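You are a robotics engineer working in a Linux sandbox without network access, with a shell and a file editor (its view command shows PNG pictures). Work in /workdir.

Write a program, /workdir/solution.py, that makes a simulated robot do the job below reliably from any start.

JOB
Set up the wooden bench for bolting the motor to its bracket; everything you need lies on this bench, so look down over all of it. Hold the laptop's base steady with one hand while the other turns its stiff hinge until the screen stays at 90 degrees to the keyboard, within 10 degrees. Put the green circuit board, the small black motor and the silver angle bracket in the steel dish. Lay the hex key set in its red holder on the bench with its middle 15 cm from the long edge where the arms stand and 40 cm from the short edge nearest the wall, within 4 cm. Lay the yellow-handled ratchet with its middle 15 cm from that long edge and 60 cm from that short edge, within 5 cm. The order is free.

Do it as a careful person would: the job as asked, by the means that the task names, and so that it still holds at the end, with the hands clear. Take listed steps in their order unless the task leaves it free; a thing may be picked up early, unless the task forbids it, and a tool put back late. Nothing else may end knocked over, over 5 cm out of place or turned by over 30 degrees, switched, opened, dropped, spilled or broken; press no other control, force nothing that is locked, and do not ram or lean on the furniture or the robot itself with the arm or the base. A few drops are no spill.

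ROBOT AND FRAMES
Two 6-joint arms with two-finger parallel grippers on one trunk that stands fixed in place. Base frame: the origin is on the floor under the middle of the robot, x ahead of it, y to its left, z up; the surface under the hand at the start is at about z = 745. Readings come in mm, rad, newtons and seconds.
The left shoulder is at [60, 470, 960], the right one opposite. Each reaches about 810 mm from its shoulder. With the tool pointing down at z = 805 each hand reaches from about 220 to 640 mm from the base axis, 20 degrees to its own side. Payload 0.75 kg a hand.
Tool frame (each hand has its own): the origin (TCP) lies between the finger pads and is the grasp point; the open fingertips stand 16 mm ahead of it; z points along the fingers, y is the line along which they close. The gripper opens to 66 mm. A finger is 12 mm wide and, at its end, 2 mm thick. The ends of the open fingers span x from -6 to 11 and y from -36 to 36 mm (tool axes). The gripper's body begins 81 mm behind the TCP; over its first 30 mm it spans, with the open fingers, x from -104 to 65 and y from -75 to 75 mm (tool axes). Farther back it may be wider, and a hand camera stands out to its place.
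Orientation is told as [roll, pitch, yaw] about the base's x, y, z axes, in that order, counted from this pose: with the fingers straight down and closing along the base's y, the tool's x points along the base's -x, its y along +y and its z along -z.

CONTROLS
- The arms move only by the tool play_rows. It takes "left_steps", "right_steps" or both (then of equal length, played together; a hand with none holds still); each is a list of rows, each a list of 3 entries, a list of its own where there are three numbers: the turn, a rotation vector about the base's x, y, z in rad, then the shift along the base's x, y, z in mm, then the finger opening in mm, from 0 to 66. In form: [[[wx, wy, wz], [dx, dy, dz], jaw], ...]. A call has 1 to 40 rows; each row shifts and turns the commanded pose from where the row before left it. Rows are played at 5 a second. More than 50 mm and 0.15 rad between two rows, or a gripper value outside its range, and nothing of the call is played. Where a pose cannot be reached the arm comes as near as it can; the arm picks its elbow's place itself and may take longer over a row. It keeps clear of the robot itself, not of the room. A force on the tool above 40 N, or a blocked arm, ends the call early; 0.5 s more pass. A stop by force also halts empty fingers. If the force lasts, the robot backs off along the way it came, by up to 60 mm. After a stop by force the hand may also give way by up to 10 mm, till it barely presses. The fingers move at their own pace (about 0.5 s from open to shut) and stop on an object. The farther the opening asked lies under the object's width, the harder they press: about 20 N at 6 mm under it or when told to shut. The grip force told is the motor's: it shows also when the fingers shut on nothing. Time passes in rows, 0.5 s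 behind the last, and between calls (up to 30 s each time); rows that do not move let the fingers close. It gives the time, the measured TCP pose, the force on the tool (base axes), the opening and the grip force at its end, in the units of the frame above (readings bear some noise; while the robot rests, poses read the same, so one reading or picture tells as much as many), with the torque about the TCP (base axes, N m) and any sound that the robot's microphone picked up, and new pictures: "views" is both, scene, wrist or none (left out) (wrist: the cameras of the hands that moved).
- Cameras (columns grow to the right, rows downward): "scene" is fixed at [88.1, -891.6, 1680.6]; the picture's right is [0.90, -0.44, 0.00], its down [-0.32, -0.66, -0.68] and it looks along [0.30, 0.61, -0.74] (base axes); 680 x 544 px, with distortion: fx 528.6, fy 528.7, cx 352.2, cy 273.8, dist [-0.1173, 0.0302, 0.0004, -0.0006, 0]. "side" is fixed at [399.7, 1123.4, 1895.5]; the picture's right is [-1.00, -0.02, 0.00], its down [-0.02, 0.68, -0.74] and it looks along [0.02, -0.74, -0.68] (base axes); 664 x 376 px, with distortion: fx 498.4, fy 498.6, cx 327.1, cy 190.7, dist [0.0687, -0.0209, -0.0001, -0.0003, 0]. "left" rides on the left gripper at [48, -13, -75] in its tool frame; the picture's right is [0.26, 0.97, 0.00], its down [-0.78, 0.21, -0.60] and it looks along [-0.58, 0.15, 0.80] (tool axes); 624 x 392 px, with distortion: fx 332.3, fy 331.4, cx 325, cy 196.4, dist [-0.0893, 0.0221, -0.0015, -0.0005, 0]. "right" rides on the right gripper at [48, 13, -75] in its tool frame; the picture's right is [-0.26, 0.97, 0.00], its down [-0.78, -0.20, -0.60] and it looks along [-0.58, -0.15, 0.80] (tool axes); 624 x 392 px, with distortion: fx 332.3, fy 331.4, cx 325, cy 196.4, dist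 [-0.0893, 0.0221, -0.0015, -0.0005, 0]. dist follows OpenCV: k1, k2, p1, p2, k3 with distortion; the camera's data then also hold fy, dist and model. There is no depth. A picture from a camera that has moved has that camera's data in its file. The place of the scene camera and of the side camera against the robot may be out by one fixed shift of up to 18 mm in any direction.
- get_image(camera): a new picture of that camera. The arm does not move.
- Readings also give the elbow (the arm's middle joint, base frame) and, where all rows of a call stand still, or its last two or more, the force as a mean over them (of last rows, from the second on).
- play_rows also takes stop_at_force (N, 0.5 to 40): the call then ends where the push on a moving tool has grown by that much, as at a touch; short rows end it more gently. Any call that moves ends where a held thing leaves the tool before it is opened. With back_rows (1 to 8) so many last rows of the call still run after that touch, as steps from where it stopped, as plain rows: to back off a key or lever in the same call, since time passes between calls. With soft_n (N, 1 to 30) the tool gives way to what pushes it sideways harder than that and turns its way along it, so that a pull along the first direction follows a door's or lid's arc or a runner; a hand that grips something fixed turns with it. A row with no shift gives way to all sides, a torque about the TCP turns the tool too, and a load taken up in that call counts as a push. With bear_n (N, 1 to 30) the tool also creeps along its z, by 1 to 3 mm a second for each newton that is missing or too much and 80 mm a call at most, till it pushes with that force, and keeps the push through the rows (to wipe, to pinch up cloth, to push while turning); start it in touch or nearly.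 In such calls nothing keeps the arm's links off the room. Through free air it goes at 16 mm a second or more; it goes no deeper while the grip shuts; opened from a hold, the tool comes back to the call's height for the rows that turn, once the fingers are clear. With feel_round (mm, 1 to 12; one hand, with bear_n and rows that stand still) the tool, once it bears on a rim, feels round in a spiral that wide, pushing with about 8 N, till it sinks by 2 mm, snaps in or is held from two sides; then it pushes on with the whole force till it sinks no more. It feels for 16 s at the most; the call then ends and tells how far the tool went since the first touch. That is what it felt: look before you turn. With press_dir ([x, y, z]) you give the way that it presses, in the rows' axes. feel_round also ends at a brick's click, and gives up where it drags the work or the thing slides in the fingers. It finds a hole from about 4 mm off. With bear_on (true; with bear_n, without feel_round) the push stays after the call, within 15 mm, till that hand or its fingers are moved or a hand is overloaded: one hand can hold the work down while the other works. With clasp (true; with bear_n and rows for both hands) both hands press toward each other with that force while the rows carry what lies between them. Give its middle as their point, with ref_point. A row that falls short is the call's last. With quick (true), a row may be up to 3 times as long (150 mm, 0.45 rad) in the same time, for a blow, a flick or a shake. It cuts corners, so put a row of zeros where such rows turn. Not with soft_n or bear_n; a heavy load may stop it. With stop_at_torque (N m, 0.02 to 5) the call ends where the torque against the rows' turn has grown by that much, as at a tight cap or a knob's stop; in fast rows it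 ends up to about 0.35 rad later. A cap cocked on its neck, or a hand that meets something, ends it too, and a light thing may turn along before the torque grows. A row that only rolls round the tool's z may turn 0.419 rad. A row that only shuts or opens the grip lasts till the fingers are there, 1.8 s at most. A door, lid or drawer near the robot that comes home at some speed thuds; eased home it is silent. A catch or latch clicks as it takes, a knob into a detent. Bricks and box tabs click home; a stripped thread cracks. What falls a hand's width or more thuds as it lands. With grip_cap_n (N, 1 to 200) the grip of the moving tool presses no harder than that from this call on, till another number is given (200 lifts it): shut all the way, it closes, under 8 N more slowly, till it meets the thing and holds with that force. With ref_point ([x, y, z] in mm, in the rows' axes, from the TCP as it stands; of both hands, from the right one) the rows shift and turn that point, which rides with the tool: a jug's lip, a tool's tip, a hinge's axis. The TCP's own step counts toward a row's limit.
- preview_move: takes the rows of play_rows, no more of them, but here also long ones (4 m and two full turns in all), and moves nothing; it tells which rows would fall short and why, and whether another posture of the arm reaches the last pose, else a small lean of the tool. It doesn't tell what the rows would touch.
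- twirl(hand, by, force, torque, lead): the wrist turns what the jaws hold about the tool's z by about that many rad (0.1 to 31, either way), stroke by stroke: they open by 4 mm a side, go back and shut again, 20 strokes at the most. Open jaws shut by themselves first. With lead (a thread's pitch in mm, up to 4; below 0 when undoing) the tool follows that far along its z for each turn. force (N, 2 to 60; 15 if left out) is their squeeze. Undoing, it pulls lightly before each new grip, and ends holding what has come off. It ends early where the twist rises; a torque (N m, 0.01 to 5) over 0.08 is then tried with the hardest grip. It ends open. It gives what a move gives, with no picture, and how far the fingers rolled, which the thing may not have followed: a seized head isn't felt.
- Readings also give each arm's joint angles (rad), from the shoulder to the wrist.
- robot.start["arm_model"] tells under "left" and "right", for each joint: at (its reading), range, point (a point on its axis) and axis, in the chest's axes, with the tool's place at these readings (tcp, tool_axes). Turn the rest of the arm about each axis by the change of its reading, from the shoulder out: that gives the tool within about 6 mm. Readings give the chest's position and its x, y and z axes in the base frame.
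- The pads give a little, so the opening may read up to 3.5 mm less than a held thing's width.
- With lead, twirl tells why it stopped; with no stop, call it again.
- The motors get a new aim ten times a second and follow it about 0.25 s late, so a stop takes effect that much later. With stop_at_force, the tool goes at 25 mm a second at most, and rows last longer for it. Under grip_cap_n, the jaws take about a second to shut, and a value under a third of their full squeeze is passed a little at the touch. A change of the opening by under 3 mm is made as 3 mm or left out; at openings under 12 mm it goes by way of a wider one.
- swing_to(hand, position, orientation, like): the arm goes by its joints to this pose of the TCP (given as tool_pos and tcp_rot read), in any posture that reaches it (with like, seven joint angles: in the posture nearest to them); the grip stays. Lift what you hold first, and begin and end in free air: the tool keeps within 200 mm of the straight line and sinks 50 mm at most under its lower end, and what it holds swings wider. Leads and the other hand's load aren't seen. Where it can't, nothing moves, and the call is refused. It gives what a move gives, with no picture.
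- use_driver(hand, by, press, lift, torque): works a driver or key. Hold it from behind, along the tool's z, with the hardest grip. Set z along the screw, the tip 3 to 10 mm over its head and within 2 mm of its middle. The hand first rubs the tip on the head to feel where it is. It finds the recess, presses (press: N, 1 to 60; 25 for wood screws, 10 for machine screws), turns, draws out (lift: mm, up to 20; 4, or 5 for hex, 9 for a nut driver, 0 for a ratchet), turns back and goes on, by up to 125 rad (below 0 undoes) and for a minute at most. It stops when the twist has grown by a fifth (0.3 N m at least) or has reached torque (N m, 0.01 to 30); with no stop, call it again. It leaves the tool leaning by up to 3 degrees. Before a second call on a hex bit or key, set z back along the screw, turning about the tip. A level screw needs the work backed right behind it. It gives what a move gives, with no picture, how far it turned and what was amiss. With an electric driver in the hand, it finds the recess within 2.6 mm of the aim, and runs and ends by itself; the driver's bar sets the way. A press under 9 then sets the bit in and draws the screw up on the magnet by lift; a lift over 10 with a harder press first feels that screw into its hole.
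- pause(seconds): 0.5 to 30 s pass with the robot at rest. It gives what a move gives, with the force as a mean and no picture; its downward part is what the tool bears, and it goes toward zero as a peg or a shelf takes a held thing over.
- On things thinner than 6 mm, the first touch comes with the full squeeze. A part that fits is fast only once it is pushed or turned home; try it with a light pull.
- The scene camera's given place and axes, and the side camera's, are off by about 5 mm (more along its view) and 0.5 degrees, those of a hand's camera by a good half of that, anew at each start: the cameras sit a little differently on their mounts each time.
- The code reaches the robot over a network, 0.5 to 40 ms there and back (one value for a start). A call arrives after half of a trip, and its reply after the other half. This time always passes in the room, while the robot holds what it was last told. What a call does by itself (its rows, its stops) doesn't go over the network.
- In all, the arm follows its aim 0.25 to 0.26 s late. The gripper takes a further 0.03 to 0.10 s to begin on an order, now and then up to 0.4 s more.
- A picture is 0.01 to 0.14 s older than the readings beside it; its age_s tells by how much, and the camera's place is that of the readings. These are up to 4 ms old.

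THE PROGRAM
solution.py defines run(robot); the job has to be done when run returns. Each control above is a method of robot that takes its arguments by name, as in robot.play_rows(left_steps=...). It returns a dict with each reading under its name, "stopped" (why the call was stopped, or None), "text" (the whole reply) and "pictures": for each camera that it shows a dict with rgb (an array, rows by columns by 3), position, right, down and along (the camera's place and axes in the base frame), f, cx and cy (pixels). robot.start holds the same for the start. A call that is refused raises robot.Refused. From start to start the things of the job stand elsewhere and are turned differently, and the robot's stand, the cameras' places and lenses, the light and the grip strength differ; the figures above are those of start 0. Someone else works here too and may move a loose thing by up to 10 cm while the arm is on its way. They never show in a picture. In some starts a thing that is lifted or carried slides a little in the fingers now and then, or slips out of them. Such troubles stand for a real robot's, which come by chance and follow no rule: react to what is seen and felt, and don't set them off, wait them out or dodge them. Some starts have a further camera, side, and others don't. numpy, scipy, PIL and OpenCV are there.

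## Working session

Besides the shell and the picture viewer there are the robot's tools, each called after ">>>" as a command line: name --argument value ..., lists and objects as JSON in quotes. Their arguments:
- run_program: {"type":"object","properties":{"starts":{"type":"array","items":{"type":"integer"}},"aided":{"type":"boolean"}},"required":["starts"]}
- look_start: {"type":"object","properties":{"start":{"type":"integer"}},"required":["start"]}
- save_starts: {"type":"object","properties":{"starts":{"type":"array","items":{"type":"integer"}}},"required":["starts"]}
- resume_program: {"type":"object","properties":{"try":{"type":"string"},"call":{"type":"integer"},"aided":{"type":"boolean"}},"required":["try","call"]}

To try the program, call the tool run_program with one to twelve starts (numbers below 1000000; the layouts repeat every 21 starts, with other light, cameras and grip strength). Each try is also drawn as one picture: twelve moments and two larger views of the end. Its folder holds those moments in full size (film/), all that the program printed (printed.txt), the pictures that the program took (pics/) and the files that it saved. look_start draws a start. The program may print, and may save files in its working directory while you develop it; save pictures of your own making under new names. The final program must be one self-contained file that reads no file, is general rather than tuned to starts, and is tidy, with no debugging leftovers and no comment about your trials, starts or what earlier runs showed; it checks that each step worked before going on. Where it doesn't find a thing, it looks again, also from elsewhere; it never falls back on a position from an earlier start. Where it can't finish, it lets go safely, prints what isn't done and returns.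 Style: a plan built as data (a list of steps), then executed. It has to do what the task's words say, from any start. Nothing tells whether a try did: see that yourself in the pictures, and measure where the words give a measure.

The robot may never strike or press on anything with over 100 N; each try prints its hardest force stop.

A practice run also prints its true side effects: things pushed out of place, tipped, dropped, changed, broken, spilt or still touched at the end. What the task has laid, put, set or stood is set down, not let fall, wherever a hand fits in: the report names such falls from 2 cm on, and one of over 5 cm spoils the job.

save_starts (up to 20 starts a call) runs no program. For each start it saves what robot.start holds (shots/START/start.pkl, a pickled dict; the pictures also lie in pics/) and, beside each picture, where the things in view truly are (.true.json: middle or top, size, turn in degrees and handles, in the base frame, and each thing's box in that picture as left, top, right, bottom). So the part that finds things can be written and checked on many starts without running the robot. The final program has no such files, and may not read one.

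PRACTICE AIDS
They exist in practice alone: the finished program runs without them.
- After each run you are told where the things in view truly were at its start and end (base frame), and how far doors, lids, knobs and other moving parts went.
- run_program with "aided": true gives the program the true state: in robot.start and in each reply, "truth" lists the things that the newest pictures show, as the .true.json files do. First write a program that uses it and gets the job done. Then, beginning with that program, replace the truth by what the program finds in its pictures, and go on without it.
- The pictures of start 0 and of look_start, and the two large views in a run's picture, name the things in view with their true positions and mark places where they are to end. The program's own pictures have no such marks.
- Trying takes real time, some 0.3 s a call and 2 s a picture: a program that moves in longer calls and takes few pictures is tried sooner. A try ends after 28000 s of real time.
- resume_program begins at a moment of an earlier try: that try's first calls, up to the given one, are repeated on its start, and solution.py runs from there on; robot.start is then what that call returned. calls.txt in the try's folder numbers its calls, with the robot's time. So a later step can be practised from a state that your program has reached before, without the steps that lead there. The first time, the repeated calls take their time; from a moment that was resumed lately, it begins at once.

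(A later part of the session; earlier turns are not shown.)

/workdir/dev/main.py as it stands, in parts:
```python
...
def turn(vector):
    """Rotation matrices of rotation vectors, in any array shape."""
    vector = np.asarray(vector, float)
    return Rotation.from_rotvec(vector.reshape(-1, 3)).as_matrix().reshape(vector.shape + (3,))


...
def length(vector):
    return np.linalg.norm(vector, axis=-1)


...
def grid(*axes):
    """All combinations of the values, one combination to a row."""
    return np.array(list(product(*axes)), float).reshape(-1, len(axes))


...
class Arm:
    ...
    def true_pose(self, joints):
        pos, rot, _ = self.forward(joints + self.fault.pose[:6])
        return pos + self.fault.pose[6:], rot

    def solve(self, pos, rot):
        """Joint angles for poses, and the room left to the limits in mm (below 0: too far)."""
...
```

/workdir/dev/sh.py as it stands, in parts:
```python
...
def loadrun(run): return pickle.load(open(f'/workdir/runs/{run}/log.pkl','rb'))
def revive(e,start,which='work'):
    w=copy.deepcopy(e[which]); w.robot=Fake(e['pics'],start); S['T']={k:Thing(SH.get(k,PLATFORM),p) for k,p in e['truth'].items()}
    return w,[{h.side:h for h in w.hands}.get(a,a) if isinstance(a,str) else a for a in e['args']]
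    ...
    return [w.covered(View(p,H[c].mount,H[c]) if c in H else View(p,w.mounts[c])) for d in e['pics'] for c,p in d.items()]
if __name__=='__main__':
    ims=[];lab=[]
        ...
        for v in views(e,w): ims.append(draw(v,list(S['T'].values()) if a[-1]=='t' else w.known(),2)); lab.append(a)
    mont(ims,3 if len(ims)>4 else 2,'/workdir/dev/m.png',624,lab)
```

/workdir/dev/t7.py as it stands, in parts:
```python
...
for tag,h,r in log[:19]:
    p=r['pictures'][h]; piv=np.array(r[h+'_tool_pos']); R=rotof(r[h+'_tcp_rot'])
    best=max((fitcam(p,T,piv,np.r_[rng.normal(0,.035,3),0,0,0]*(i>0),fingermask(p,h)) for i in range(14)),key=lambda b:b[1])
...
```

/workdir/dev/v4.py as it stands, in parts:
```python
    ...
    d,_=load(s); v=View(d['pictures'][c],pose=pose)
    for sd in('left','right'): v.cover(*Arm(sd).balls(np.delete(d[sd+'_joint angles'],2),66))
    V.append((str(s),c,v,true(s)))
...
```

```bash
cd /workdir; cut -c1-190 runs/016_start1/log.txt; echo; cut -c1-190 runs/016_start2/log.txt
```

```text
[4 10s] furniture 2 ben:0,5,0° lap:1,8,0°,lid131/130
[6 27s]   calibrate l 0.83 J[-1.   0.8 -0.6  2.   2.3 -1. ] B[-1.  5. -0.] [1.8 2.9 1.1] ben:-0,3,0° lap:1,6,0°,lid131/130
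[9 36s]   calibrate r 0.47 J[ 3.4 -0.2 -0.  -8.2 -0.1  2. ] B[-0.  1.  1.] [ 2.9  1.2 -1.1] ben:-0,0,0° lap:1,4,0°,lid131/130
[9 36s] loose 4 dis:-2,4,0° key:-2,3,0° boa:-1,3,1° rat:-0,-1,0° mot:-1,1,0° bra:236,17,-27°!!
[9 36s] lid holder right [ 659. -251.  780.] lean 28 spot [ 51.7 210.    0. ] lean 80
[12 48s]  measure lap:1,5,0°,lid131/130
[13 48s]   calibrate r 0.49 J[ 3.1 -0.1  0.1 -8.1 -0.1  1.9] B[0. 0. 1.] [ 2.9  1.2 -1.1] ben:-0,-0,0° lap:0,5,0°,lid131/130
[18 69s]   calibrate l 0.48 J[-0.8  0.9 -1.4  1.9  2.9 -0.8] B[ 1.  5. -1.] [1.8 2.9 1.1] ben:-0,-0,0° lap:1,5,0°,lid131/130
[21 75s]  measure lap:0,5,0°,lid89/89
[29 102s]  measure lap:0,5,0°,lid89/88
[29 102s] move circuit board left final lean 0 roll 0 [550. 229.   4.] 420
[31 118s]   inspect l boa:-1,0,1° m 1.40 s 0.87 J[-1.   0.4 -0.8  1.6  2.4 -1. ] B[2. 4. 0.]
[33 122s]   inspect l boa:-1,0,1° m 1.43 s 0.84 J[-1.   0.4 -0.6  1.6  2.5 -1. ] B[2. 3. 1.]
[39 132s]  took w 29.0 off [-1.2 -0.7 -3.2]
[41 139s]   inspect l dis:-5,2,0° m 0.83 s 0.85 J[-0.6  0.5 -0.4  1.4  2.6 -1.1] B[ 3.  3. -0.]
[49 151s]   inspect l dis:-4,2,0° m 1.27 s 0.88 J[-0.5  0.4 -0.3  1.5  2.5 -1. ] B[ 3.  2. -1.]
[49 151s]  put ([558.0, 222.0, 758.0], 62.0, 0, [749.0, 767.0])
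[49 151s] move motor right relay lean 14 roll 0 [315.   0.   0.] 270
[52 160s]   inspect r mot:2,-1,0° m 1.29 s 0.66 J[ 3.2 -0.2  0.2 -8.1  0.   1.9] B[2. 1. 0.]
[54 164s]   inspect r mot:1,-1,0° m 1.49 s 0.54 J[ 3.2 -0.2  0.1 -8.1  0.   1.9] B[ 1.  1. -0.]
[59 172s]  took w 33.7 off [ 0.8  1.2 -1.5]
[68 188s]   inspect r mot:-1,-3,1° m 1.37 s 0.71 J[ 2.8  0.1  0.4 -8.2 -0.2  1.8] B[ 2.  2. -0.]
[68 188s]  put ([323.0, 5.0, 774.0], 89.0, 0, [745.0, 803.0])
[68 188s] move motor left final lean 14 roll 0 [586. 205.   4.] 332
[71 198s]   inspect l mot:-2,-4,1° m 1.18 s 0.79 J[-0.7  0.1 -0.   1.7  2.4 -0.9] B[ 4.  3. -1.]
[73 201s]   inspect l mot:-2,-4,1° m 1.22 s 0.63 J[-0.7  0.1 -0.1  1.8  2.4 -0.9] B[ 4.  3. -1.]
[79 211s]  took w 34.6 off [-0.  -1.9 -5.6]
[81 215s]   inspect l dis:-5,3,0° m 0.86 s 0.74 J[-0.8  0.2 -0.1  1.7  2.3 -0.9] B[ 4.  4. -1.]
[90 230s]   inspect l dis:-2,4,0° m 1.26 s 0.34 J[-0.9  0.4 -0.4  1.7  2.2 -0.8] B[ 4.  4. -2.]
[90 230s]  put ([590.0, 200.0, 779.0], 152.0, 3, [749.0, 809.0])
[90 230s] move angle bracket right relay lean 41 roll -9 [340.  50.   0.] 300
[93 239s] !! put the angle bracket in the dish: the angle bracket is not where it was
[98 248s]   calibrate l 0.63 J[-0.8  0.3 -0.4  1.6  2.4 -0.8] B[ 5.  5. -2.] [2.3 2.3 0. ] ben:-0,1,0° lap:0,6,-0°,lid89/88
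[101 255s]   calibrate r 0.54 J[ 2.8  0.   0.4 -7.8 -0.4  1.7] B[2. 4. 1.] [ 2.9  1.2 -1.1] ben:-0,1,0° lap:1,6,-0°,lid89/88
[101 255s] loose 4 bra:-0,2,0°
[101 255s] move angle bracket right relay lean 14 roll 0 [340.  25.   0.] 90
[103 260s]   inspect r bra:-1,-0,1° m 1.27 s 0.45 J[ 2.8  0.4  0.5 -7.7 -0.4  1.7] B[3. 4. 0.]
[105 263s]   inspect r bra:-1,-0,1° m 1.19 s 0.45 J[ 2.8  0.3  0.5 -7.7 -0.4  1.7] B[3. 4. 0.]
[110 271s]  took w 2.0 off [ 0.9  0.6 -3. ]
[120 290s]   inspect r bra:-0,-1,-0° m 1.35 s 0.58 J[ 2.8  0.3  0.5 -7.7 -0.4  1.7] B[3. 4. 0.]
[120 290s]  put ([341.0, 25.0, 760.0], 90.0, 0, [745.0, 775.0])
[120 290s] move angle bracket left final lean 0 roll 0 [556. 223.  22.] 62
[123 300s]   inspect l bra:-0,1,-0° m 1.38 s 0.79 J[-0.6  0.2 -0.2  1.8  2.4 -0.8] B[ 6.  5. -0.]
[125 303s]   inspect l bra:-1,1,-0° m 1.42 s 0.86 J[-0.7  0.2 -0.2  1.8  2.4 -0.8] B[ 6.  5. -1.]
[130 312s]  took w 2.0 off [ 1.   0.4 -5.2]
[132 316s]   inspect l dis:-2,5,0° m 0.89 s 0.74 J[-0.8  0.3 -0.1  1.9  2.5 -0.8] B[ 6.  5. -1.]
[141 330s]   inspect l dis:-3,6,0° m 1.37 s 0.91 J[-0.7  0.4 -0.1  2.1  2.8 -1.1] B[ 6.  5. -0.]
[141 330s]  put ([560.0, 219.0, 782.0], 61.0, 0, [767.0, 797.0])
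[141 330s] move hex key set left final lean 0 roll 0 [349.   1.   0.] 0
[144 343s]   inspect l key:-1,2,-0° m 1.12 s 0.53 J[-0.7  0.4 -0.3  2.   2.7 -1. ] B[ 8.  8. -0.]
[146 346s]   inspect l key:-1,2,-0° m 1.20 s 0.56 J[-0.7  0.3 -0.3  2.   2.6 -1. ] B[8. 8. 0.]
[151 354s]  took w 35.6 off [ 0.6 -3.  -0.5]
[160 370s]   inspect l key:-7,6,0° m 1.27 s 0.67 J[-0.8  0.2 -0.2  1.9  2.8 -1. ] B[ 8.  8. -0.]
[160 370s]  put ([355.0, -11.0, 759.0], 0.0, 0, [745.0, 773.0])
[160 370s] move ratchet right final lean 0 roll 0 [ 350. -199.    0.] 120
[163 385s]   inspect r rat:-1,-1,1° m 0.78 s 0.50 J[ 2.7  0.4  0.4 -7.9 -0.4  1.6] B[2. 4. 2.]
[165 388s]   inspect r rat:-1,-1,1° m 0.77 s 0.42 J[ 2.7  0.4  0.4 -7.9 -0.5  1.6] B[2. 4. 3.]
[170 398s]  took w 22.3 off [-2.2  3.6 -4. ]
[179 413s]   inspect r rat:-1,-1,0° m 0.76 s 0.52 J[ 2.8  0.6  0.4 -7.9 -0.4  1.6] B[2. 4. 3.]
[179 413s]  put ([348.0, -199.0, 761.0], 120.0, 0, [745.0, 777.0])
[182 421s]  measure lap:1,6,0°,lid89/88
[184 421s]  measure key:-1,5,0°
[186 421s]  measure rat:0,1,0°
[186 421s] end; cpu 104 wall 802

[4 9s] furniture 2 ben:0,5,-0° lap:-2,8,1°,lid131/130
[6 24s]   calibrate l 0.79 J[-2.1 -0.6  0.3  4.8 -0.4  1.3] B[-3.  2.  1.] [-1.2 -3.5  3.3] ben:-1,3,-0° lap:-1,6,1°,lid131/130
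[9 31s]   calibrate r 0.73 J[ 3.2  0.8 -0.8 -7.3  1.8 -2.4] B[1. 3. 0.] [-5.8  1.8  6.6] ben:-0,2,0° lap:-0,5,1°,lid131/130
[9 31s] loose 4 dis:2,6,0° key:-1,4,0° boa:-1,2,0° rat:0,2,0° mot:-0,4,-3° angle bracket:none
[9 31s] lid holder right [ 744. -358.  777.] lean 46 spot [-103.3  210.     0. ] lean 80
[12 43s]  measure lap:-1,5,0°,lid131/130
[13 43s]   calibrate r 0.63 J[ 2.7 -0.1  0.9 -7.3  1.  -2.9] B[6. 3. 7.] [-5.8  1.8  6.6] ben:-0,2,0° lap:0,6,1°,lid131/130
[18 64s]   calibrate l 0.72 J[-1.4 -0.4  0.   4.4 -0.5  1.9] B[-5.  4.  2.] [-1.2 -3.5  3.3] ben:-0,2,0° lap:1,4,1°,lid131/131
[21 71s]  measure lap:1,4,0°,lid93/92
[29 98s]  measure lap:1,4,0°,lid93/92
[29 98s] move circuit board right relay lean 0 roll 0 [315. -75.   0.] 150
[31 112s]   inspect r boa:1,1,0° m 1.48 s 0.86 J[ 2.5  0.   0.6 -7.3  1.5 -3.1] B[9. 4. 5.]
[33 115s]   inspect r boa:0,1,0° m 1.48 s 0.87 J[ 2.4  0.1  0.7 -7.3  1.6 -3.1] B[9. 4. 4.]
[38 124s]  took w 29.0 off [ 0.9 -0.9 -1.2]
[47 139s]   inspect r boa:-1,-2,-0° m 1.49 s 0.86 J[ 2.3  0.2  0.8 -7.4  1.6 -2.9] B[9. 4. 4.]
[47 139s]  put ([319.0, -71.0, 754.0], 150.0, 0, [745.0, 763.0])
[47 139s] move circuit board left final lean 14 roll 0 [540. 154.   4.] 465
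[50 149s]   inspect l boa:1,0,-0° m 1.44 s 0.75 J[-1.4 -0.3 -0.   4.5 -0.5  1.9] B[-4.  2.  4.]
[52 152s]   inspect l boa:1,1,-0° m 1.36 s 0.76 J[-1.4 -0.3 -0.   4.6 -0.5  1.9] B[-4.  2.  3.]
[56 158s] !! put the circuit board in the dish: the fingers have missed the circuit board: they are 49 mm apart
[59 163s] move circuit board left final lean 14 roll 0 [540. 154.   4.] 465
[61 166s]   inspect l boa:1,0,-0° m 1.37 s 0.82 J[-1.3 -0.3 -0.   4.6 -0.5  1.9] B[-4.  3.  3.]
[63 169s]   inspect l boa:1,0,-0° m 1.37 s 0.81 J[-1.4 -0.3 -0.   4.7 -0.5  1.9] B[-4.  3.  3.]
[68 178s]  took w 29.0 off [-2.3  1.7 -1.1]
[70 182s]   inspect l dis:3,5,0° m 0.64 s 0.60 J[-1.6 -0.1 -0.2  4.5 -0.5  1.6] B[-7.  3.  1.]
[79 197s]   inspect l dis:4,1,0° m 1.07 s 0.44 J[-1.6 -0.1 -0.2  4.4 -0.5  1.5] B[-6.  4.  1.]
[79 197s]  put ([540.0, 149.0, 758.0], 106.0, 0, [749.0, 767.0])
[79 197s] move motor right relay lean 0 roll 0 [ 315. -125.    0.] 30
[82 209s]   inspect r mot:-1,0,-1° m 1.14 s 0.65 J[ 2.3  0.3  0.5 -7.4  1.4 -2.8] B[8. 6. 4.]
[84 211s]   inspect r mot:-0,-0,-1° m 1.40 s 0.38 J[ 2.4  0.3  0.6 -7.4  1.4 -2.8] B[8. 6. 4.]
[90 222s]  took w 33.6 off [ 3.9 -1.3  0.9]
[99 237s]   inspect r mot:-1,-1,1° m 1.14 s 0.61 J[ 2.4  0.3  0.6 -7.4  1.3 -2.9] B[8. 5. 4.]
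[99 237s]  put ([319.0, -122.0, 774.0], 119.0, 0, [745.0, 803.0])
[99 237s] move motor left final lean 27 roll 0 [582. 160.   4.] 105
[102 247s]   inspect l mot:1,-1,0° m 0.90 s 0.73 J[-1.6 -0.  -0.5  4.4 -0.5  1.4] B[-8.  3.  2.]
[102 247s] !! put the motor in the dish: the motor lies otherwise than planned
[102 247s] move motor right relay lean 0 roll 0 [ 315. -125.    0.] 30
[105 258s]   inspect r mot:1,-1,0° m 1.17 s 0.56 J[ 2.3  0.4  0.6 -7.4  1.3 -2.9] B[9. 5. 5.]
[107 260s]   inspect r mot:0,-1,0° m 1.40 s 0.50 J[ 2.3  0.3  0.6 -7.4  1.3 -2.9] B[9. 5. 5.]
[112 269s]  took w 34.6 off [-0.2  0.4 -3.7]
[122 284s]   inspect r mot:2,-3,-0° m 1.28 s 0.74 J[ 2.4  0.4  0.6 -7.3  1.4 -2.9] B[9. 5. 5.]
[122 284s]  put ([317.0, -123.0, 774.0], 120.0, 0, [745.0, 803.0])
[122 284s] move motor left final lean 27 roll 0 [582. 160.   4.] 105
[125 294s]   inspect l mot:5,-8,-0° m 1.22 s 0.69 J[-1.7 -0.  -0.5  4.3 -0.4  1.4] B[-8.  3.  3.]
[127 297s]   inspect l mot:5,-7,-0° m 1.22 s 0.59 J[-1.6  0.1 -0.5  4.5 -0.5  1.5] B[-8.  3.  2.]
[133 307s]  took w 33.6 off [ 1.8 -0.3 -2.5]
[135 312s]   inspect l dis:3,2,0° m 0.84 s 0.69 J[-1.6  0.2 -0.9  4.5 -0.5  1.9] B[-7.  3. -0.]
[143 325s]   inspect l dis:3,3,0° m 1.34 s 0.50 J[-1.6  0.1 -0.9  4.5 -0.4  1.9] B[-7.  3.  0.]
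[143 325s]  put ([578.0, 160.0, 779.0], -166.0, 3, [749.0, 809.0])
[148 333s]   calibrate l 0.57 J[-1.6  0.  -0.9  4.5 -0.2  1.9] B[-8.  4. -0.] [-1.2 -3.5  3.3] ben:-0,3,0° lap:1,2,0°,lid93/92
[151 341s]   calibrate r 0.68 J[ 2.4  0.3  0.8 -7.2  1.4 -2.9] B[9. 6. 4.] [-5.8  1.2  7.7] ben:-0,3,0° lap:1,1,0°,lid93/92
[151 341s] loose 4 angle bracket:none
[154 350s]   calibrate l 0.66 J[-1.6  0.1 -0.9  4.4 -0.2  1.9] B[-8.  5.  0.] [-1.2 -3.5  3.3] ben:-0,2,-0° lap:1,1,0°,lid93/92
[157 358s]   calibrate r 0.69 J[ 2.4  0.   0.7 -7.1  1.3 -3. ] B[8. 7. 4.] [-5.8  1.2  7.7] ben:-0,2,-0° lap:1,1,0°,lid93/92
[157 358s] loose 6 bra:1,2,1°
[157 358s] move angle bracket right relay lean 14 roll 0 [ 315. -125.    0.] 300
[159 364s]   inspect r bra:-2,1,0° m 1.41 s 0.81 J[ 2.5  0.1  0.7 -7.2  1.4 -2.9] B[8. 7. 5.]
[161 367s]   inspect r bra:-3,1,0° m 1.40 s 0.70 J[ 2.5  0.2  0.7 -7.3  1.5 -2.8] B[8. 7. 5.]
[166 375s]  took w 1.8 off [-1.5 -2.3  0.1]
[175 395s]   inspect r bra:-2,2,0° m 1.34 s 0.72 J[ 2.3  0.3  0.9 -7.5  1.3 -2.8] B[8. 7. 5.]
[175 395s]  put ([318.0, -123.0, 760.0], -61.0, 0, [745.0, 775.0])
[175 395s] move angle bracket left final lean 27 roll 0 [533. 140.  22.] 375
[178 403s]   inspect l bra:-2,0,0° m 1.39 s 0.91 J[-1.4  0.1 -1.   4.5 -0.2  1.9] B[-7.  5. -1.]
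[180 406s]   inspect l bra:-2,0,0° m 1.41 s 0.73 J[-1.3  0.1 -1.   4.5 -0.2  1.9] B[-7.  5. -1.]
[186 416s]  took w 1.8 off [6.2 0.5 6.4]
[188 420s]   inspect l dis:2,2,0° m 0.64 s 0.50 J[-1.4  0.1 -1.1  4.4 -0.2  1.9] B[-8.  6. -1.]
[196 434s]   inspect l dis:1,1,0° m 1.32 s 0.24 J[-1.4  0.1 -1.   4.4 -0.3  1.9] B[-7.  6. -2.]
[196 434s]  put ([535.0, 140.0, 782.0], 15.0, 0, [767.0, 797.0])
[196 434s] move hex key set right final lean 14 roll 0 [400. -98.   0.] 105
[199 445s]   inspect r key:-3,4,-0° m 1.27 s 0.56 J[ 2.2  0.2  0.9 -7.4  1.4 -2.7] B[8. 6. 5.]
[201 448s]   inspect r key:-4,4,-0° m 1.28 s 0.61 J[ 2.3  0.2  0.9 -7.6  1.3 -2.6] B[7. 6. 5.]
[207 458s]  took w 35.3 off [ 0.3 -1.3 -2. ]
[208 460s]    STOP stopped in row 7 (right hand): the held thing left the tool; the commanded pose is now the measured one
[208 460s] !! lay the hex key set at its place: what the right hand held has slipped out
[213 468s]   calibrate l 0.60 J[-1.4  0.1 -0.9  4.5 -0.2  2. ] B[-8.  6. -2.] [-1.2 -3.5  3.3] ben:-0,2,0° lap:1,2,0°,lid92/92
[216 476s]   calibrate r 0.71 J[ 2.5  0.3  1.  -7.5  1.1 -2.9] B[8. 7. 8.] [-5.8  1.2  7.7] ben:-0,2,0° lap:1,2,0°,lid92/92
[216 476s] loose 4 key:-1,1,-0°
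[216 476s] move hex key set right final lean 0 roll 0 [400. -98.   0.] 0
[218 485s]   inspect r key:-1,2,-0° m 1.31 s 0.58 J[ 2.4  0.5  1.1 -7.5  1.1 -2.8] B[9. 6. 8.]
[220 488s]   inspect r key:-1,2,0° m 1.22 s 0.63 J[ 2.5  0.5  1.1 -7.5  1.1 -2.8] B[9. 6. 8.]
[226 498s]  took w 35.3 off [-0.4 -1.  -4.3]
[235 515s]   inspect r key:-1,1,-0° m 1.21 s 0.58 J[ 2.5  0.5  1.1 -7.4  1.1 -2.8] B[8. 6. 7.]
[235 515s]  put ([401.0, -98.0, 759.0], 180.0, 0, [745.0, 773.0])
[235 515s] move ratchet right final lean 14 roll 0 [ 400. -298.    0.] 225
[237 522s]   inspect r rat:1,1,0° m 0.91 s 0.45 J[ 2.6  0.5  0.7 -7.4  1.2 -2.8] B[10.  5.  6.]
[239 526s]   inspect r rat:1,1,-0° m 0.84 s 0.42 J[ 2.6  0.5  0.7 -7.4  1.2 -2.8] B[10.  5.  5.]
[244 536s]  took w 22.4 off [-2.  -0.6 -0.9]
[254 552s]   inspect r rat:-0,0,-1° m 1.01 s 0.49 J[ 2.6  0.6  0.8 -7.3  1.2 -2.8] B[10.  5.  5.]
[254 552s]  put ([400.0, -299.0, 761.0], -135.0, 0, [745.0, 777.0])
[257 557s]  measure lap:1,2,0°,lid92/92
[259 557s]  measure key:0,1,-0°
[261 557s]  measure rat:1,0,-1°
[261 557s] end; cpu 116 wall 1011
```

View /workdir/runs/016_start2/film.png

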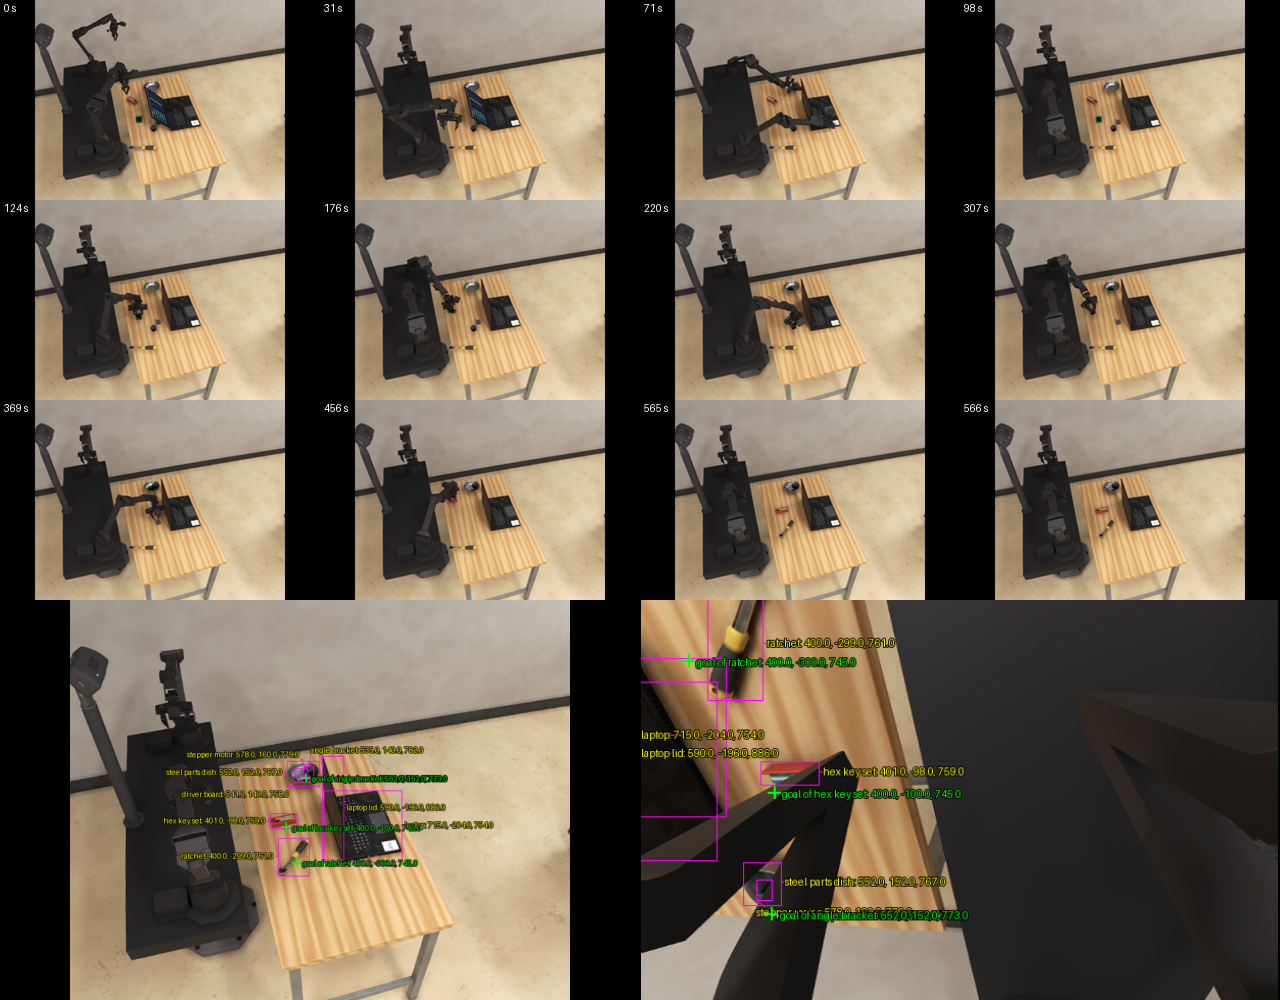

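```bash
cd /workdir; export OMP_NUM_THREADS=1 OPENBLAS_NUM_THREADS=1; cat > dev/a1.py <<'E'
from sh import *
for run in sys.argv[1:]:
    L,C,st=loadrun(run)
    for e in L:
        if e['call']!='inspect': continue
        n=e['n']
        # the second look before a grip: three lines, then the grip
        nxt=C[n:n+6]
        ks=[c[1].get(e['args'][0]+'_steps') for c in nxt]
        j=[k[-1][2] if k else None for k in ks]
        if 0.0 not in j[:5] or any(x is None for x in j[:j.index(0.0)]) or j[0]==0: continue
        w,(h,s)=revive(e,st,'after'); side=h.side; o=[]
        for c in [C[n-1]]+nxt[:j.index(0.0)+1]:
            q=np.delete(np.array(c[2][side+'_joint angles']),2); p,R=h.true_pose(q); rows=c[1].get(side+'_steps',[])
            o.append(f"{sum(r[1][2] for r in rows):.0f}>{p[2]-745:.1f}")
        tips=(p+FINGER[:,:3]@R.T)[:,2]-FINGER[:,3]
        print(run[4:],n,side[0],s.name[-7:],*o,'tips',round(tips.min()-745,1),'want',s.grips[0].tips,'w',c[2][side+'_grip_width'],'F',c[2][side+'_force'],'r',round(length((p-h.shoulder)[:2])))
E
python dev/a1.py 016_start1 016_start2
```

```text
Traceback (most recent call last):
  File "/workdir/dev/a1.py", line 14, in <module>
    q=np.delete(np.array(c[2][side+'_joint angles']),2); p,R=h.true_pose(q); rows=c[1].get(side+'_steps',[])
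                         ~~~~^^^^^^^^^^^^^^^^^^^^^^
KeyError: 'left_joint angles'
```

```bash
cd /workdir; export OMP_NUM_THREADS=1 OPENBLAS_NUM_THREADS=1; sed -i 's/for c in \[C\[n-1\]\]+nxt/for c in [C[n-2]]+nxt/' dev/a1.py; python dev/a1.py 016_start1 016_start2
```

```text
start1 33 l t board -38>65.3 -36>33.3 -8>21.9 4>19.0 0>19.8 tips 3.8 want 7 w 29.0 F [9.7, -16.4, 1.2] r 527
start1 54 r motor -45>68.0 -24>47.0 -13>33.9 -6>26.8 0>26.3 tips 10.5 want 12 w 33.7 F [-6.2, -3.9, 6.9] r 264
start1 73 l motor -35>61.9 -21>40.3 -13>29.2 -6>23.1 0>23.7 tips 6.4 want 12 w 34.6 F [-1.6, 4.4, 4.6] r 535
start1 105 r bracket -45>66.8 -27>43.2 -13>29.3 6>26.8 0>26.8 tips 11.0 want 14 w 2.0 F [-1.0, -1.2, 0.5] r 413
start1 125 l bracket -39>70.3 -28>45.9 -8>34.6 -13>25.0 0>24.8 tips 8.8 want 14 w 2.0 F [2.0, -2.7, 7.0] r 514
start1 146 l key set -67>67.4 -25>40.1 -11>28.4 -7>21.5 0>21.5 tips 5.4 want 6 w 35.6 F [0.2, -0.8, 9.6] r 347
start1 165 r ratchet -43>61.8 -24>37.1 -10>25.3 -11>16.0 0>16.0 tips -0.1 want 4 w 22.5 F [-1.4, -0.1, 7.7] r 292
start2 33 r t board -39>64.6 -25>41.6 -10>29.8 -7>22.6 0>21.8 tips 5.7 want 7 w 29.0 F [-4.4, -3.8, 6.1] r 414
start2 52 l t board -32>59.1 -18>39.9 -13>28.3 -8>20.6 0>21.3 tips 4.1 want 7 w 48.6 F [-6.0, 13.4, 4.6] r 599
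start2 63 l t board -51>73.2 -28>45.6 -14>32.4 -8>24.0 0>23.1 tips 5.8 want 7 w 29.0 F [-6.4, 15.3, 4.1] r 601
start2 84 r motor -48>64.7 -24>41.2 -13>26.8 8>28.5 0>28.9 tips 13.0 want 12 w 33.6 F [-6.7, -2.0, 0.1] r 421
start2 107 r motor -47>67.1 -23>43.8 -12>31.8 -7>24.3 0>24.3 tips 8.3 want 12 w 34.6 F [-0.7, -0.1, 7.3] r 367
start2 127 l motor -26>52.9 -17>35.0 -12>22.8 5>28.6 0>27.2 tips 9.5 want 12 w 33.6 F [-6.2, 13.6, 5.2] r 651
start2 161 r bracket -23>58.7 -7>52.2 -29>43.6 -10>30.9 0>31.3 tips 14.1 want 14 w 1.8 F [-16.0, -8.1, 4.7] r 478
start2 180 l bracket -25>58.2 -19>38.7 -13>25.8 15>38.1 0>38.1 tips 20.5 want 14 w 1.8 F [-4.0, 10.5, 3.6] r 646
start2 201 r key set -35>54.3 -29>29.4 -7>20.5 5>21.5 0>21.3 tips 4.0 want 6 w 35.3 F [14.1, 17.1, 5.0] r 585
start2 220 r key set -38>58.0 -28>33.1 -8>22.4 -6>17.7 0>17.7 tips 1.7 want 6 w 35.3 F [-10.8, -14.6, 4.5] r 558
start2 239 r ratchet -56>70.4 -34>39.3 -13>26.4 -6>18.9 0>18.9 tips 3.0 want 4 w 22.4 F [-8.6, 0.6, 8.0] r 277
```

```bash
cd /workdir; export OMP_NUM_THREADS=1 OPENBLAS_NUM_THREADS=1; cat > dev/a2.py <<'E'
"""lag (commanded - read joints) after each call, against each joint's last move"""
from sh import *
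import matplotlib; matplotlib.use('Agg'); import matplotlib.pyplot as plt
def series(run,side):
    L,C,st=loadrun(run); A=Arm(side); out=[]
    def rd(d): return np.array(d[side+'_tool_pos']),Rotation.from_euler('xyz',d[side+'_tcp_rot']).as_matrix()@TOOL_DOWN,np.delete(np.array(d[side+'_joint angles']),2)
    p,R,q=rd(st); qc=q; seg=0
    for n,(name,k,d) in enumerate(C):
        if side+'_steps' not in k: continue
        for w,dd,j in k[side+'_steps']: p=p+dd; R=turn(w)@R
        pm,Rm,qm=rd(d)
        if d['stopped'] or 'bear_n' in k: p,R=pm,Rm; q=qc=qm; seg+=1; continue
        # commanded joints, to first order from the reading
        a=A.solve(p,R)[0]; b=A.solve(pm,Rm)[0]
        out.append(dict(n=n,seg=seg,lag=a-b,dq=qm-q,dc=a-b+qm-qc,q=qm,jaw=j,rows=len(k[side+'_steps']),miss=pm-p)); q=qm; qc=a-b+qm
    return out
if __name__=='__main__':
    runs=sys.argv[1:]; f,ax=plt.subplots(2*len(runs),4,figsize=(16,3*2*len(runs)))
    for i,(run,side) in enumerate(product(runs,('left','right'))):
        o=series(run,side)
        for c,j in enumerate((0,1,2,4)):
            lag=np.array([e['lag'][j] for e in o])*1000; dq=np.array([e['dq'][j] for e in o]); n=[e['n'] for e in o]
            ax[i,c].scatter(n,lag,c=np.where(dq>0.002,'r',np.where(dq<-0.002,'b','0.7')),s=14); ax[i,c].set_title(f'{run} {side} j{j}',fontsize=9); ax[i,c].grid()
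    plt.tight_layout(); plt.savefig('dev/m.png',dpi=80)
E
python dev/a2.py 016_start1 016_start2
```

```text
Traceback (most recent call last):
  File "/workdir/dev/a2.py", line 3, in <module>
    import matplotlib; matplotlib.use('Agg'); import matplotlib.pyplot as plt
    ^^^^^^^^^^^^^^^^^
ModuleNotFoundError: No module named 'matplotlib'
```

View /workdir/dev/m.png

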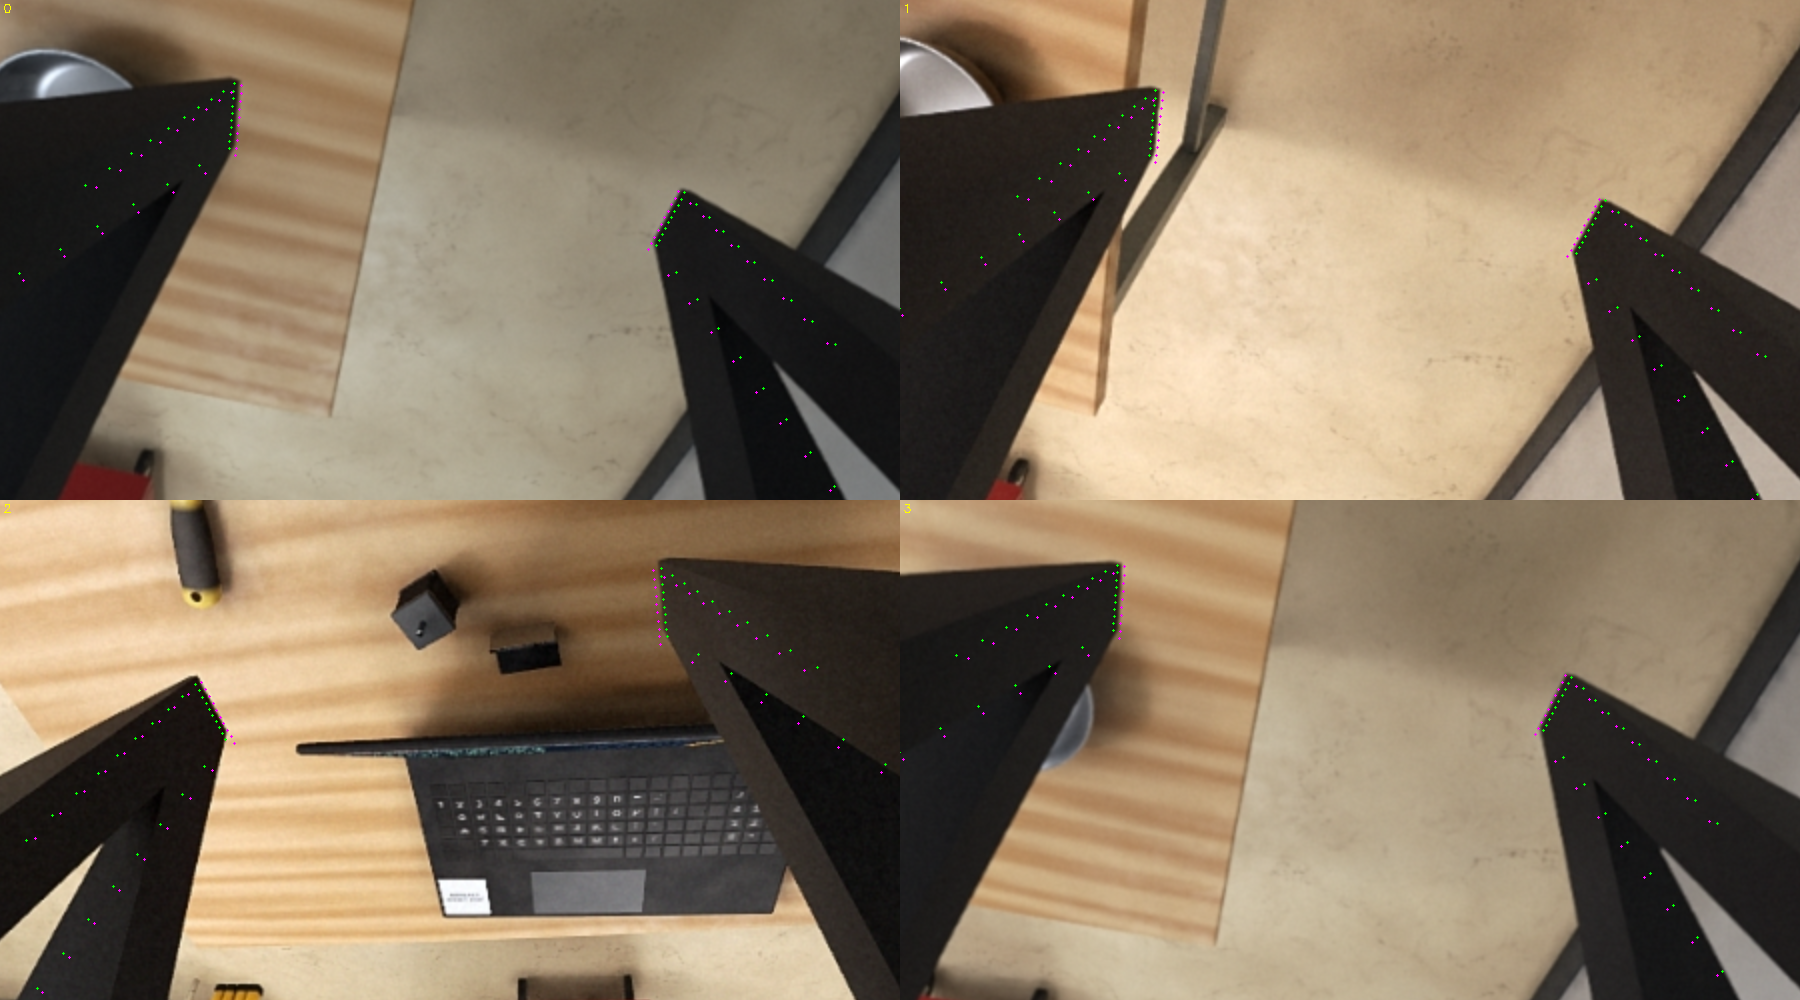

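```bash
cd /workdir; export OMP_NUM_THREADS=1 OPENBLAS_NUM_THREADS=1; python - <<'E'
s=open('dev/a2.py').read()
s=s.replace("import matplotlib; matplotlib.use('Agg'); import matplotlib.pyplot as plt\n","")
s=s[:s.index("if __name__")]+'''if __name__=='__main__':
    for e in series(*sys.argv[1:3]):
        if int(sys.argv[3])<=e['n']<int(sys.argv[4]): print(e['n'],e['seg'],e['rows'],'j',int(e['jaw']),*[f"| {e['dc'][j]*1000:6.0f} {e['dq'][j]*1000:6.0f} L{e['lag'][j]*1000:4.0f}" for j in (0,1,2,4)],e['miss'].round(),e['q'][1:3].round(2).tolist())
'''
open('dev/a2.py','w').write(s)
E
python dev/a2.py 016_start2 left 47 200
```

```text
48 0 16 j 66 |   -372   -372 L  -8 |   1347   1330 L   6 |   -801   -770 L -24 |   -677   -679 L   2 [-5.  4. -4.] [0.77, 1.18]
50 0 7 j 56 |    -51    -51 L  -9 |    144    140 L   9 |   -166   -155 L -35 |     15      3 L  14 [-5.  4. -4.] [0.91, 1.02]
52 0 5 j 56 |     -5     -5 L  -9 |     52     56 L   5 |    -37    -42 L -29 |    -33    -26 L   7 [-6.  4. -5.] [0.96, 0.98]
53 0 5 j 56 |     -5     -7 L  -7 |     32     31 L   6 |    -21    -20 L -30 |    -14    -16 L   9 [-5.  4. -5.] [0.99, 0.96]
54 0 4 j 56 |      1     -2 L  -4 |     17     18 L   6 |     -8    -10 L -27 |      2      2 L  10 [-3.  4. -5.] [1.01, 0.95]
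55 0 3 j 0 |      1      2 L  -4 |      0      0 L   6 |     -2     -2 L -27 |      1      0 L  11 [-3.  4. -5.] [1.01, 0.95]
56 0 3 j 60 |      0      0 L  -4 |      2      1 L   7 |     -2      0 L -29 |      2      0 L  13 [-3.  4. -4.] [1.01, 0.95]
57 0 7 j 60 |      9      7 L  -2 |   -117    -70 L -41 |     70     54 L -13 |     40     42 L  11 [ -3.   8. -28.] [0.94, 1.0]
58 0 5 j 60 |      3      4 L  -3 |    -20    -20 L -41 |    -12      0 L -25 |    -10     -9 L   9 [ -4.  10. -32.] [0.92, 1.0]
59 0 5 j 66 |     43     43 L  -3 |   -182   -182 L -41 |    197    180 L  -8 |    -10     -5 L   5 [ -2.   5. -26.] [0.74, 1.18]
61 0 8 j 56 |    -49    -43 L  -8 |    186    141 L   4 |   -179   -160 L -26 |     28     21 L  11 [-5.  3. -6.] [0.88, 1.02]
63 0 7 j 56 |     -6     -7 L  -7 |     67     63 L   8 |    -34    -25 L -35 |    -41    -47 L  17 [-5.  4. -6.] [0.94, 1.0]
64 0 5 j 56 |     -5     -4 L  -8 |     40     37 L  11 |    -32    -28 L -39 |      6      3 L  20 [-6.  4. -5.] [0.98, 0.97]
65 0 4 j 56 |     -1      0 L  -8 |     22     28 L   5 |    -16    -26 L -29 |    -16     -3 L   7 [-5.  4. -5.] [1.01, 0.95]
66 0 3 j 0 |      1      0 L  -7 |      0      5 L   0 |      3     -7 L -19 |     -2      0 L   5 [-4.  3. -5.] [1.01, 0.94]
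67 0 8 j 0 |      0      0 L  -7 |    -88    -44 L -44 |    -35    -26 L -28 |     96     85 L  16 [ -6.   9. -35.] [0.97, 0.91]
68 0 19 j 0 |   -644   -649 L  -2 |   -116   -129 L -31 |    114    108 L -22 |     59     63 L  12 [ -7.   2. -25.] [0.84, 1.02]
70 0 8 j 0 |     10      3 L   5 |     49     16 L   2 |     70     58 L -10 |   -115   -105 L   2 [-1.  2. -2.] [0.86, 1.08]
71 0 6 j 0 |      8      9 L   4 |     43     38 L   7 |     10     22 L -22 |    -49    -57 L  10 [-3.  2. -2.] [0.9, 1.1]
72 0 6 j 0 |     -5     -2 L   1 |     38     34 L  11 |    -11    -10 L -23 |    -39    -35 L   7 [-4.  2. -0.] [0.93, 1.09]
73 0 5 j 0 |      7      0 L   7 |     16      1 L  26 |     -6     -2 L -27 |     -8     -5 L   4 [-1.  4.  7.] [0.93, 1.09]
74 0 3 j 39 |     -1      0 L   7 |     -1      2 L  23 |     -1      0 L -28 |      2     -9 L  15 [0. 3. 6.] [0.93, 1.09]
75 0 9 j 39 |    -19    -10 L  -3 |   -118    -52 L -42 |      6      0 L -22 |    100    106 L   8 [-11.   3. -31.] [0.88, 1.09]
76 0 8 j 39 |    -55    -54 L  -3 |   -186   -192 L -36 |    188    183 L -17 |      8     -3 L  19 [ -6.   0. -24.] [0.69, 1.27]
77 0 3 j 66 |      1     -2 L  -1 |     -2     -4 L -34 |      2      2 L -18 |     -2      0 L  17 [ -6.   1. -23.] [0.68, 1.27]
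79 0 18 j 66 |   1133   1134 L  -2 |  -1207  -1225 L -16 |    734    709 L   7 |    631    646 L   3 [-1. -4. -1.] [-0.54, 1.98]
100 0 16 j 66 |   -410   -406 L  -5 |   1250   1232 L   2 |   -613   -585 L -21 |  -1071  -1075 L   7 [-4.  4. -6.] [0.69, 1.4]
102 0 16 j 66 |    402    403 L  -7 |  -1250  -1234 L -14 |    671    644 L   7 |   1025   1029 L   3 [-1. -3. -1.] [-0.54, 2.04]
123 0 16 j 66 |   -404   -405 L  -6 |   1265   1248 L   3 |   -687   -660 L -20 |  -1024  -1028 L   7 [-5.  3. -5.] [0.7, 1.38]
125 0 8 j 61 |    -15    -14 L  -7 |    211    211 L   3 |   -319   -314 L -25 |    117    114 L  10 [-5.  3. -6.] [0.92, 1.07]
127 0 6 j 61 |     -3     -5 L  -5 |     69     67 L   5 |    -71    -68 L -28 |     -9     -7 L   8 [-5.  4. -6.] [0.98, 1.0]
128 0 5 j 61 |      6      0 L   1 |     46     48 L   3 |    -51    -52 L -27 |      7      0 L  15 [-3.  4. -7.] [1.03, 0.95]
129 0 4 j 61 |     -1      0 L  -0 |      9      7 L   4 |    -35    -30 L -32 |     11      9 L  18 [-2.  5. -7.] [1.04, 0.92]
130 0 3 j 0 |     -1      0 L  -1 |      1      2 L   4 |      2      0 L -30 |     -1      1 L  16 [-2.  5. -7.] [1.04, 0.92]
131 0 7 j 0 |      1      2 L  -2 |    -75    -22 L -49 |    -19    -23 L -27 |     82     81 L  17 [ -5.  11. -41.] [1.02, 0.9]
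132 0 5 j 0 |     -6     -2 L  -6 |    -43    -39 L -54 |      8      2 L -21 |     -5      0 L  12 [ -7.   8. -42.] [0.98, 0.9]
133 0 19 j 0 |   -495   -494 L  -7 |    -67   -119 L  -1 |     86     94 L -28 |    234    239 L   7 [ -6.   0. -10.] [0.86, 0.99]
135 0 8 j 0 |    -23    -23 L  -7 |     22     23 L  -2 |     94     79 L -14 |   -112   -107 L   2 [-4. -1. -5.] [0.88, 1.07]
136 0 6 j 0 |      5      0 L  -2 |     38     35 L   1 |     13     12 L -13 |    -40    -36 L  -2 [-3.  2. -3.] [0.92, 1.08]
137 0 6 j 0 |      2     -2 L   2 |     41     21 L  21 |    -17    -10 L -20 |    -31    -32 L  -1 [2. 5. 8.] [0.94, 1.07]
138 0 3 j 44 |      0      4 L  -2 |     -0     14 L   7 |     -1      5 L -26 |      1    -12 L  12 [-3.  2. -3.] [0.95, 1.08]
139 0 8 j 44 |     22     24 L  -4 |   -131    -80 L -44 |     46     31 L -11 |     82     89 L   5 [ -6.   4. -28.] [0.87, 1.11]
140 0 7 j 44 |     73     72 L  -3 |   -159   -161 L -42 |    201    194 L  -4 |    -28    -18 L  -4 [ -5.   3. -24.] [0.71, 1.3]
141 0 3 j 66 |     -1      2 L  -6 |      1      0 L -41 |     -0      2 L  -6 |      2      0 L  -3 [ -5.   3. -24.] [0.71, 1.3]
143 0 19 j 66 |    789    789 L  -6 |  -1230  -1258 L -13 |    687    675 L   6 |    762    754 L   6 [ 0. -4. -1.] [-0.55, 1.98]
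146 0 12 j 66 |   -759   -765 L  -1 |    911    892 L   6 |   -966   -942 L -19 |    119    116 L   8 [-3. -0. -3.] [0.35, 1.04]
148 0 13 j 66 |    813    822 L -10 |   -916   -896 L -14 |   1037   1010 L   8 |   -172   -159 L  -5 [-0. -2. -0.] [-0.55, 2.05]
152 0 12 j 66 |  -1066  -1071 L  -5 |    624    606 L   4 |   -636   -618 L -10 |     49     42 L   3 [-3. -2. -1.] [0.06, 1.43]
154 0 12 j 66 |   1063   1068 L  -9 |   -624   -606 L -14 |    634    618 L   6 |    -55    -51 L  -1 [-0. -2. -1.] [-0.55, 2.05]
176 0 16 j 66 |   -444   -447 L  -6 |   1240   1222 L   5 |   -648   -618 L -23 |  -1025  -1031 L   5 [-5.  4. -5.] [0.67, 1.43]
178 0 8 j 28 |     -9     -9 L  -6 |    192    192 L   5 |   -280   -275 L -29 |     92     82 L  14 [-5.  4. -6.] [0.86, 1.15]
180 0 6 j 28 |      1      0 L  -5 |     71     75 L   1 |    -71    -75 L -24 |    -14    -11 L  11 [-4.  4. -7.] [0.94, 1.08]
181 0 5 j 28 |     -3     -2 L  -5 |     47     42 L   6 |    -49    -41 L -32 |     15      9 L  17 [-5.  4. -6.] [0.98, 1.04]
182 0 5 j 28 |      5      0 L  -1 |     -6      2 L  -2 |    -28    -36 L -25 |    -10     -5 L  12 [-2.  5. -9.] [0.98, 1.0]
183 0 3 j 0 |      0      0 L  -0 |     -0      0 L  -3 |      1      0 L -24 |     -0      0 L  12 [-2.  5. -9.] [0.98, 1.0]
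184 0 7 j 0 |     -1      0 L  -1 |    -66    -23 L -45 |    -35    -33 L -26 |     92     87 L  17 [ -5.   9. -38.] [0.96, 0.97]
185 0 5 j 0 |      1      2 L  -2 |    -41    -38 L -48 |     11      0 L -16 |     -8      2 L   7 [ -4.   7. -37.] [0.92, 0.97]
186 0 17 j 0 |   -410   -403 L  -9 |   -220   -229 L -39 |    268    270 L -18 |    258    258 L   7 [ -6.   1. -26.] [0.69, 1.24]
188 0 9 j 0 |    -22    -21 L -10 |     59     19 L   1 |     57     49 L  -9 |   -107    -96 L  -4 [-3. -1. -1.] [0.71, 1.29]
189 0 7 j 0 |     -2     -3 L  -8 |     47     45 L   3 |     17     19 L -11 |    -49    -49 L  -4 [-3. -0. -1.] [0.76, 1.31]
190 0 6 j 0 |      7      1 L  -3 |     38     30 L  11 |    -11     -5 L -17 |    -36    -35 L  -5 [-2.  3.  2.] [0.79, 1.3]
191 0 3 j 11 |     -1      0 L  -4 |     -1      7 L   3 |      2      0 L -15 |      0      0 L  -5 [-3.  3. -2.] [0.79, 1.3]
192 0 7 j 11 |     27     28 L  -4 |   -123    -80 L -40 |     50     44 L  -9 |     71     65 L   1 [ -4.   4. -24.] [0.71, 1.35]
193 0 8 j 11 |     82     80 L  -3 |   -130   -133 L -37 |    111    110 L  -7 |     47     49 L  -1 [ -3.   3. -21.] [0.58, 1.46]
194 0 3 j 66 |     -1      2 L  -6 |     -1     -2 L -36 |     -0      3 L -11 |     -0      0 L  -2 [ -5.   3. -21.] [0.58, 1.46]
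196 0 18 j 66 |    726    730 L -10 |  -1100  -1124 L -12 |    552    534 L   7 |    724    719 L   3 [-0. -3. -0.] [-0.55, 1.99]
```

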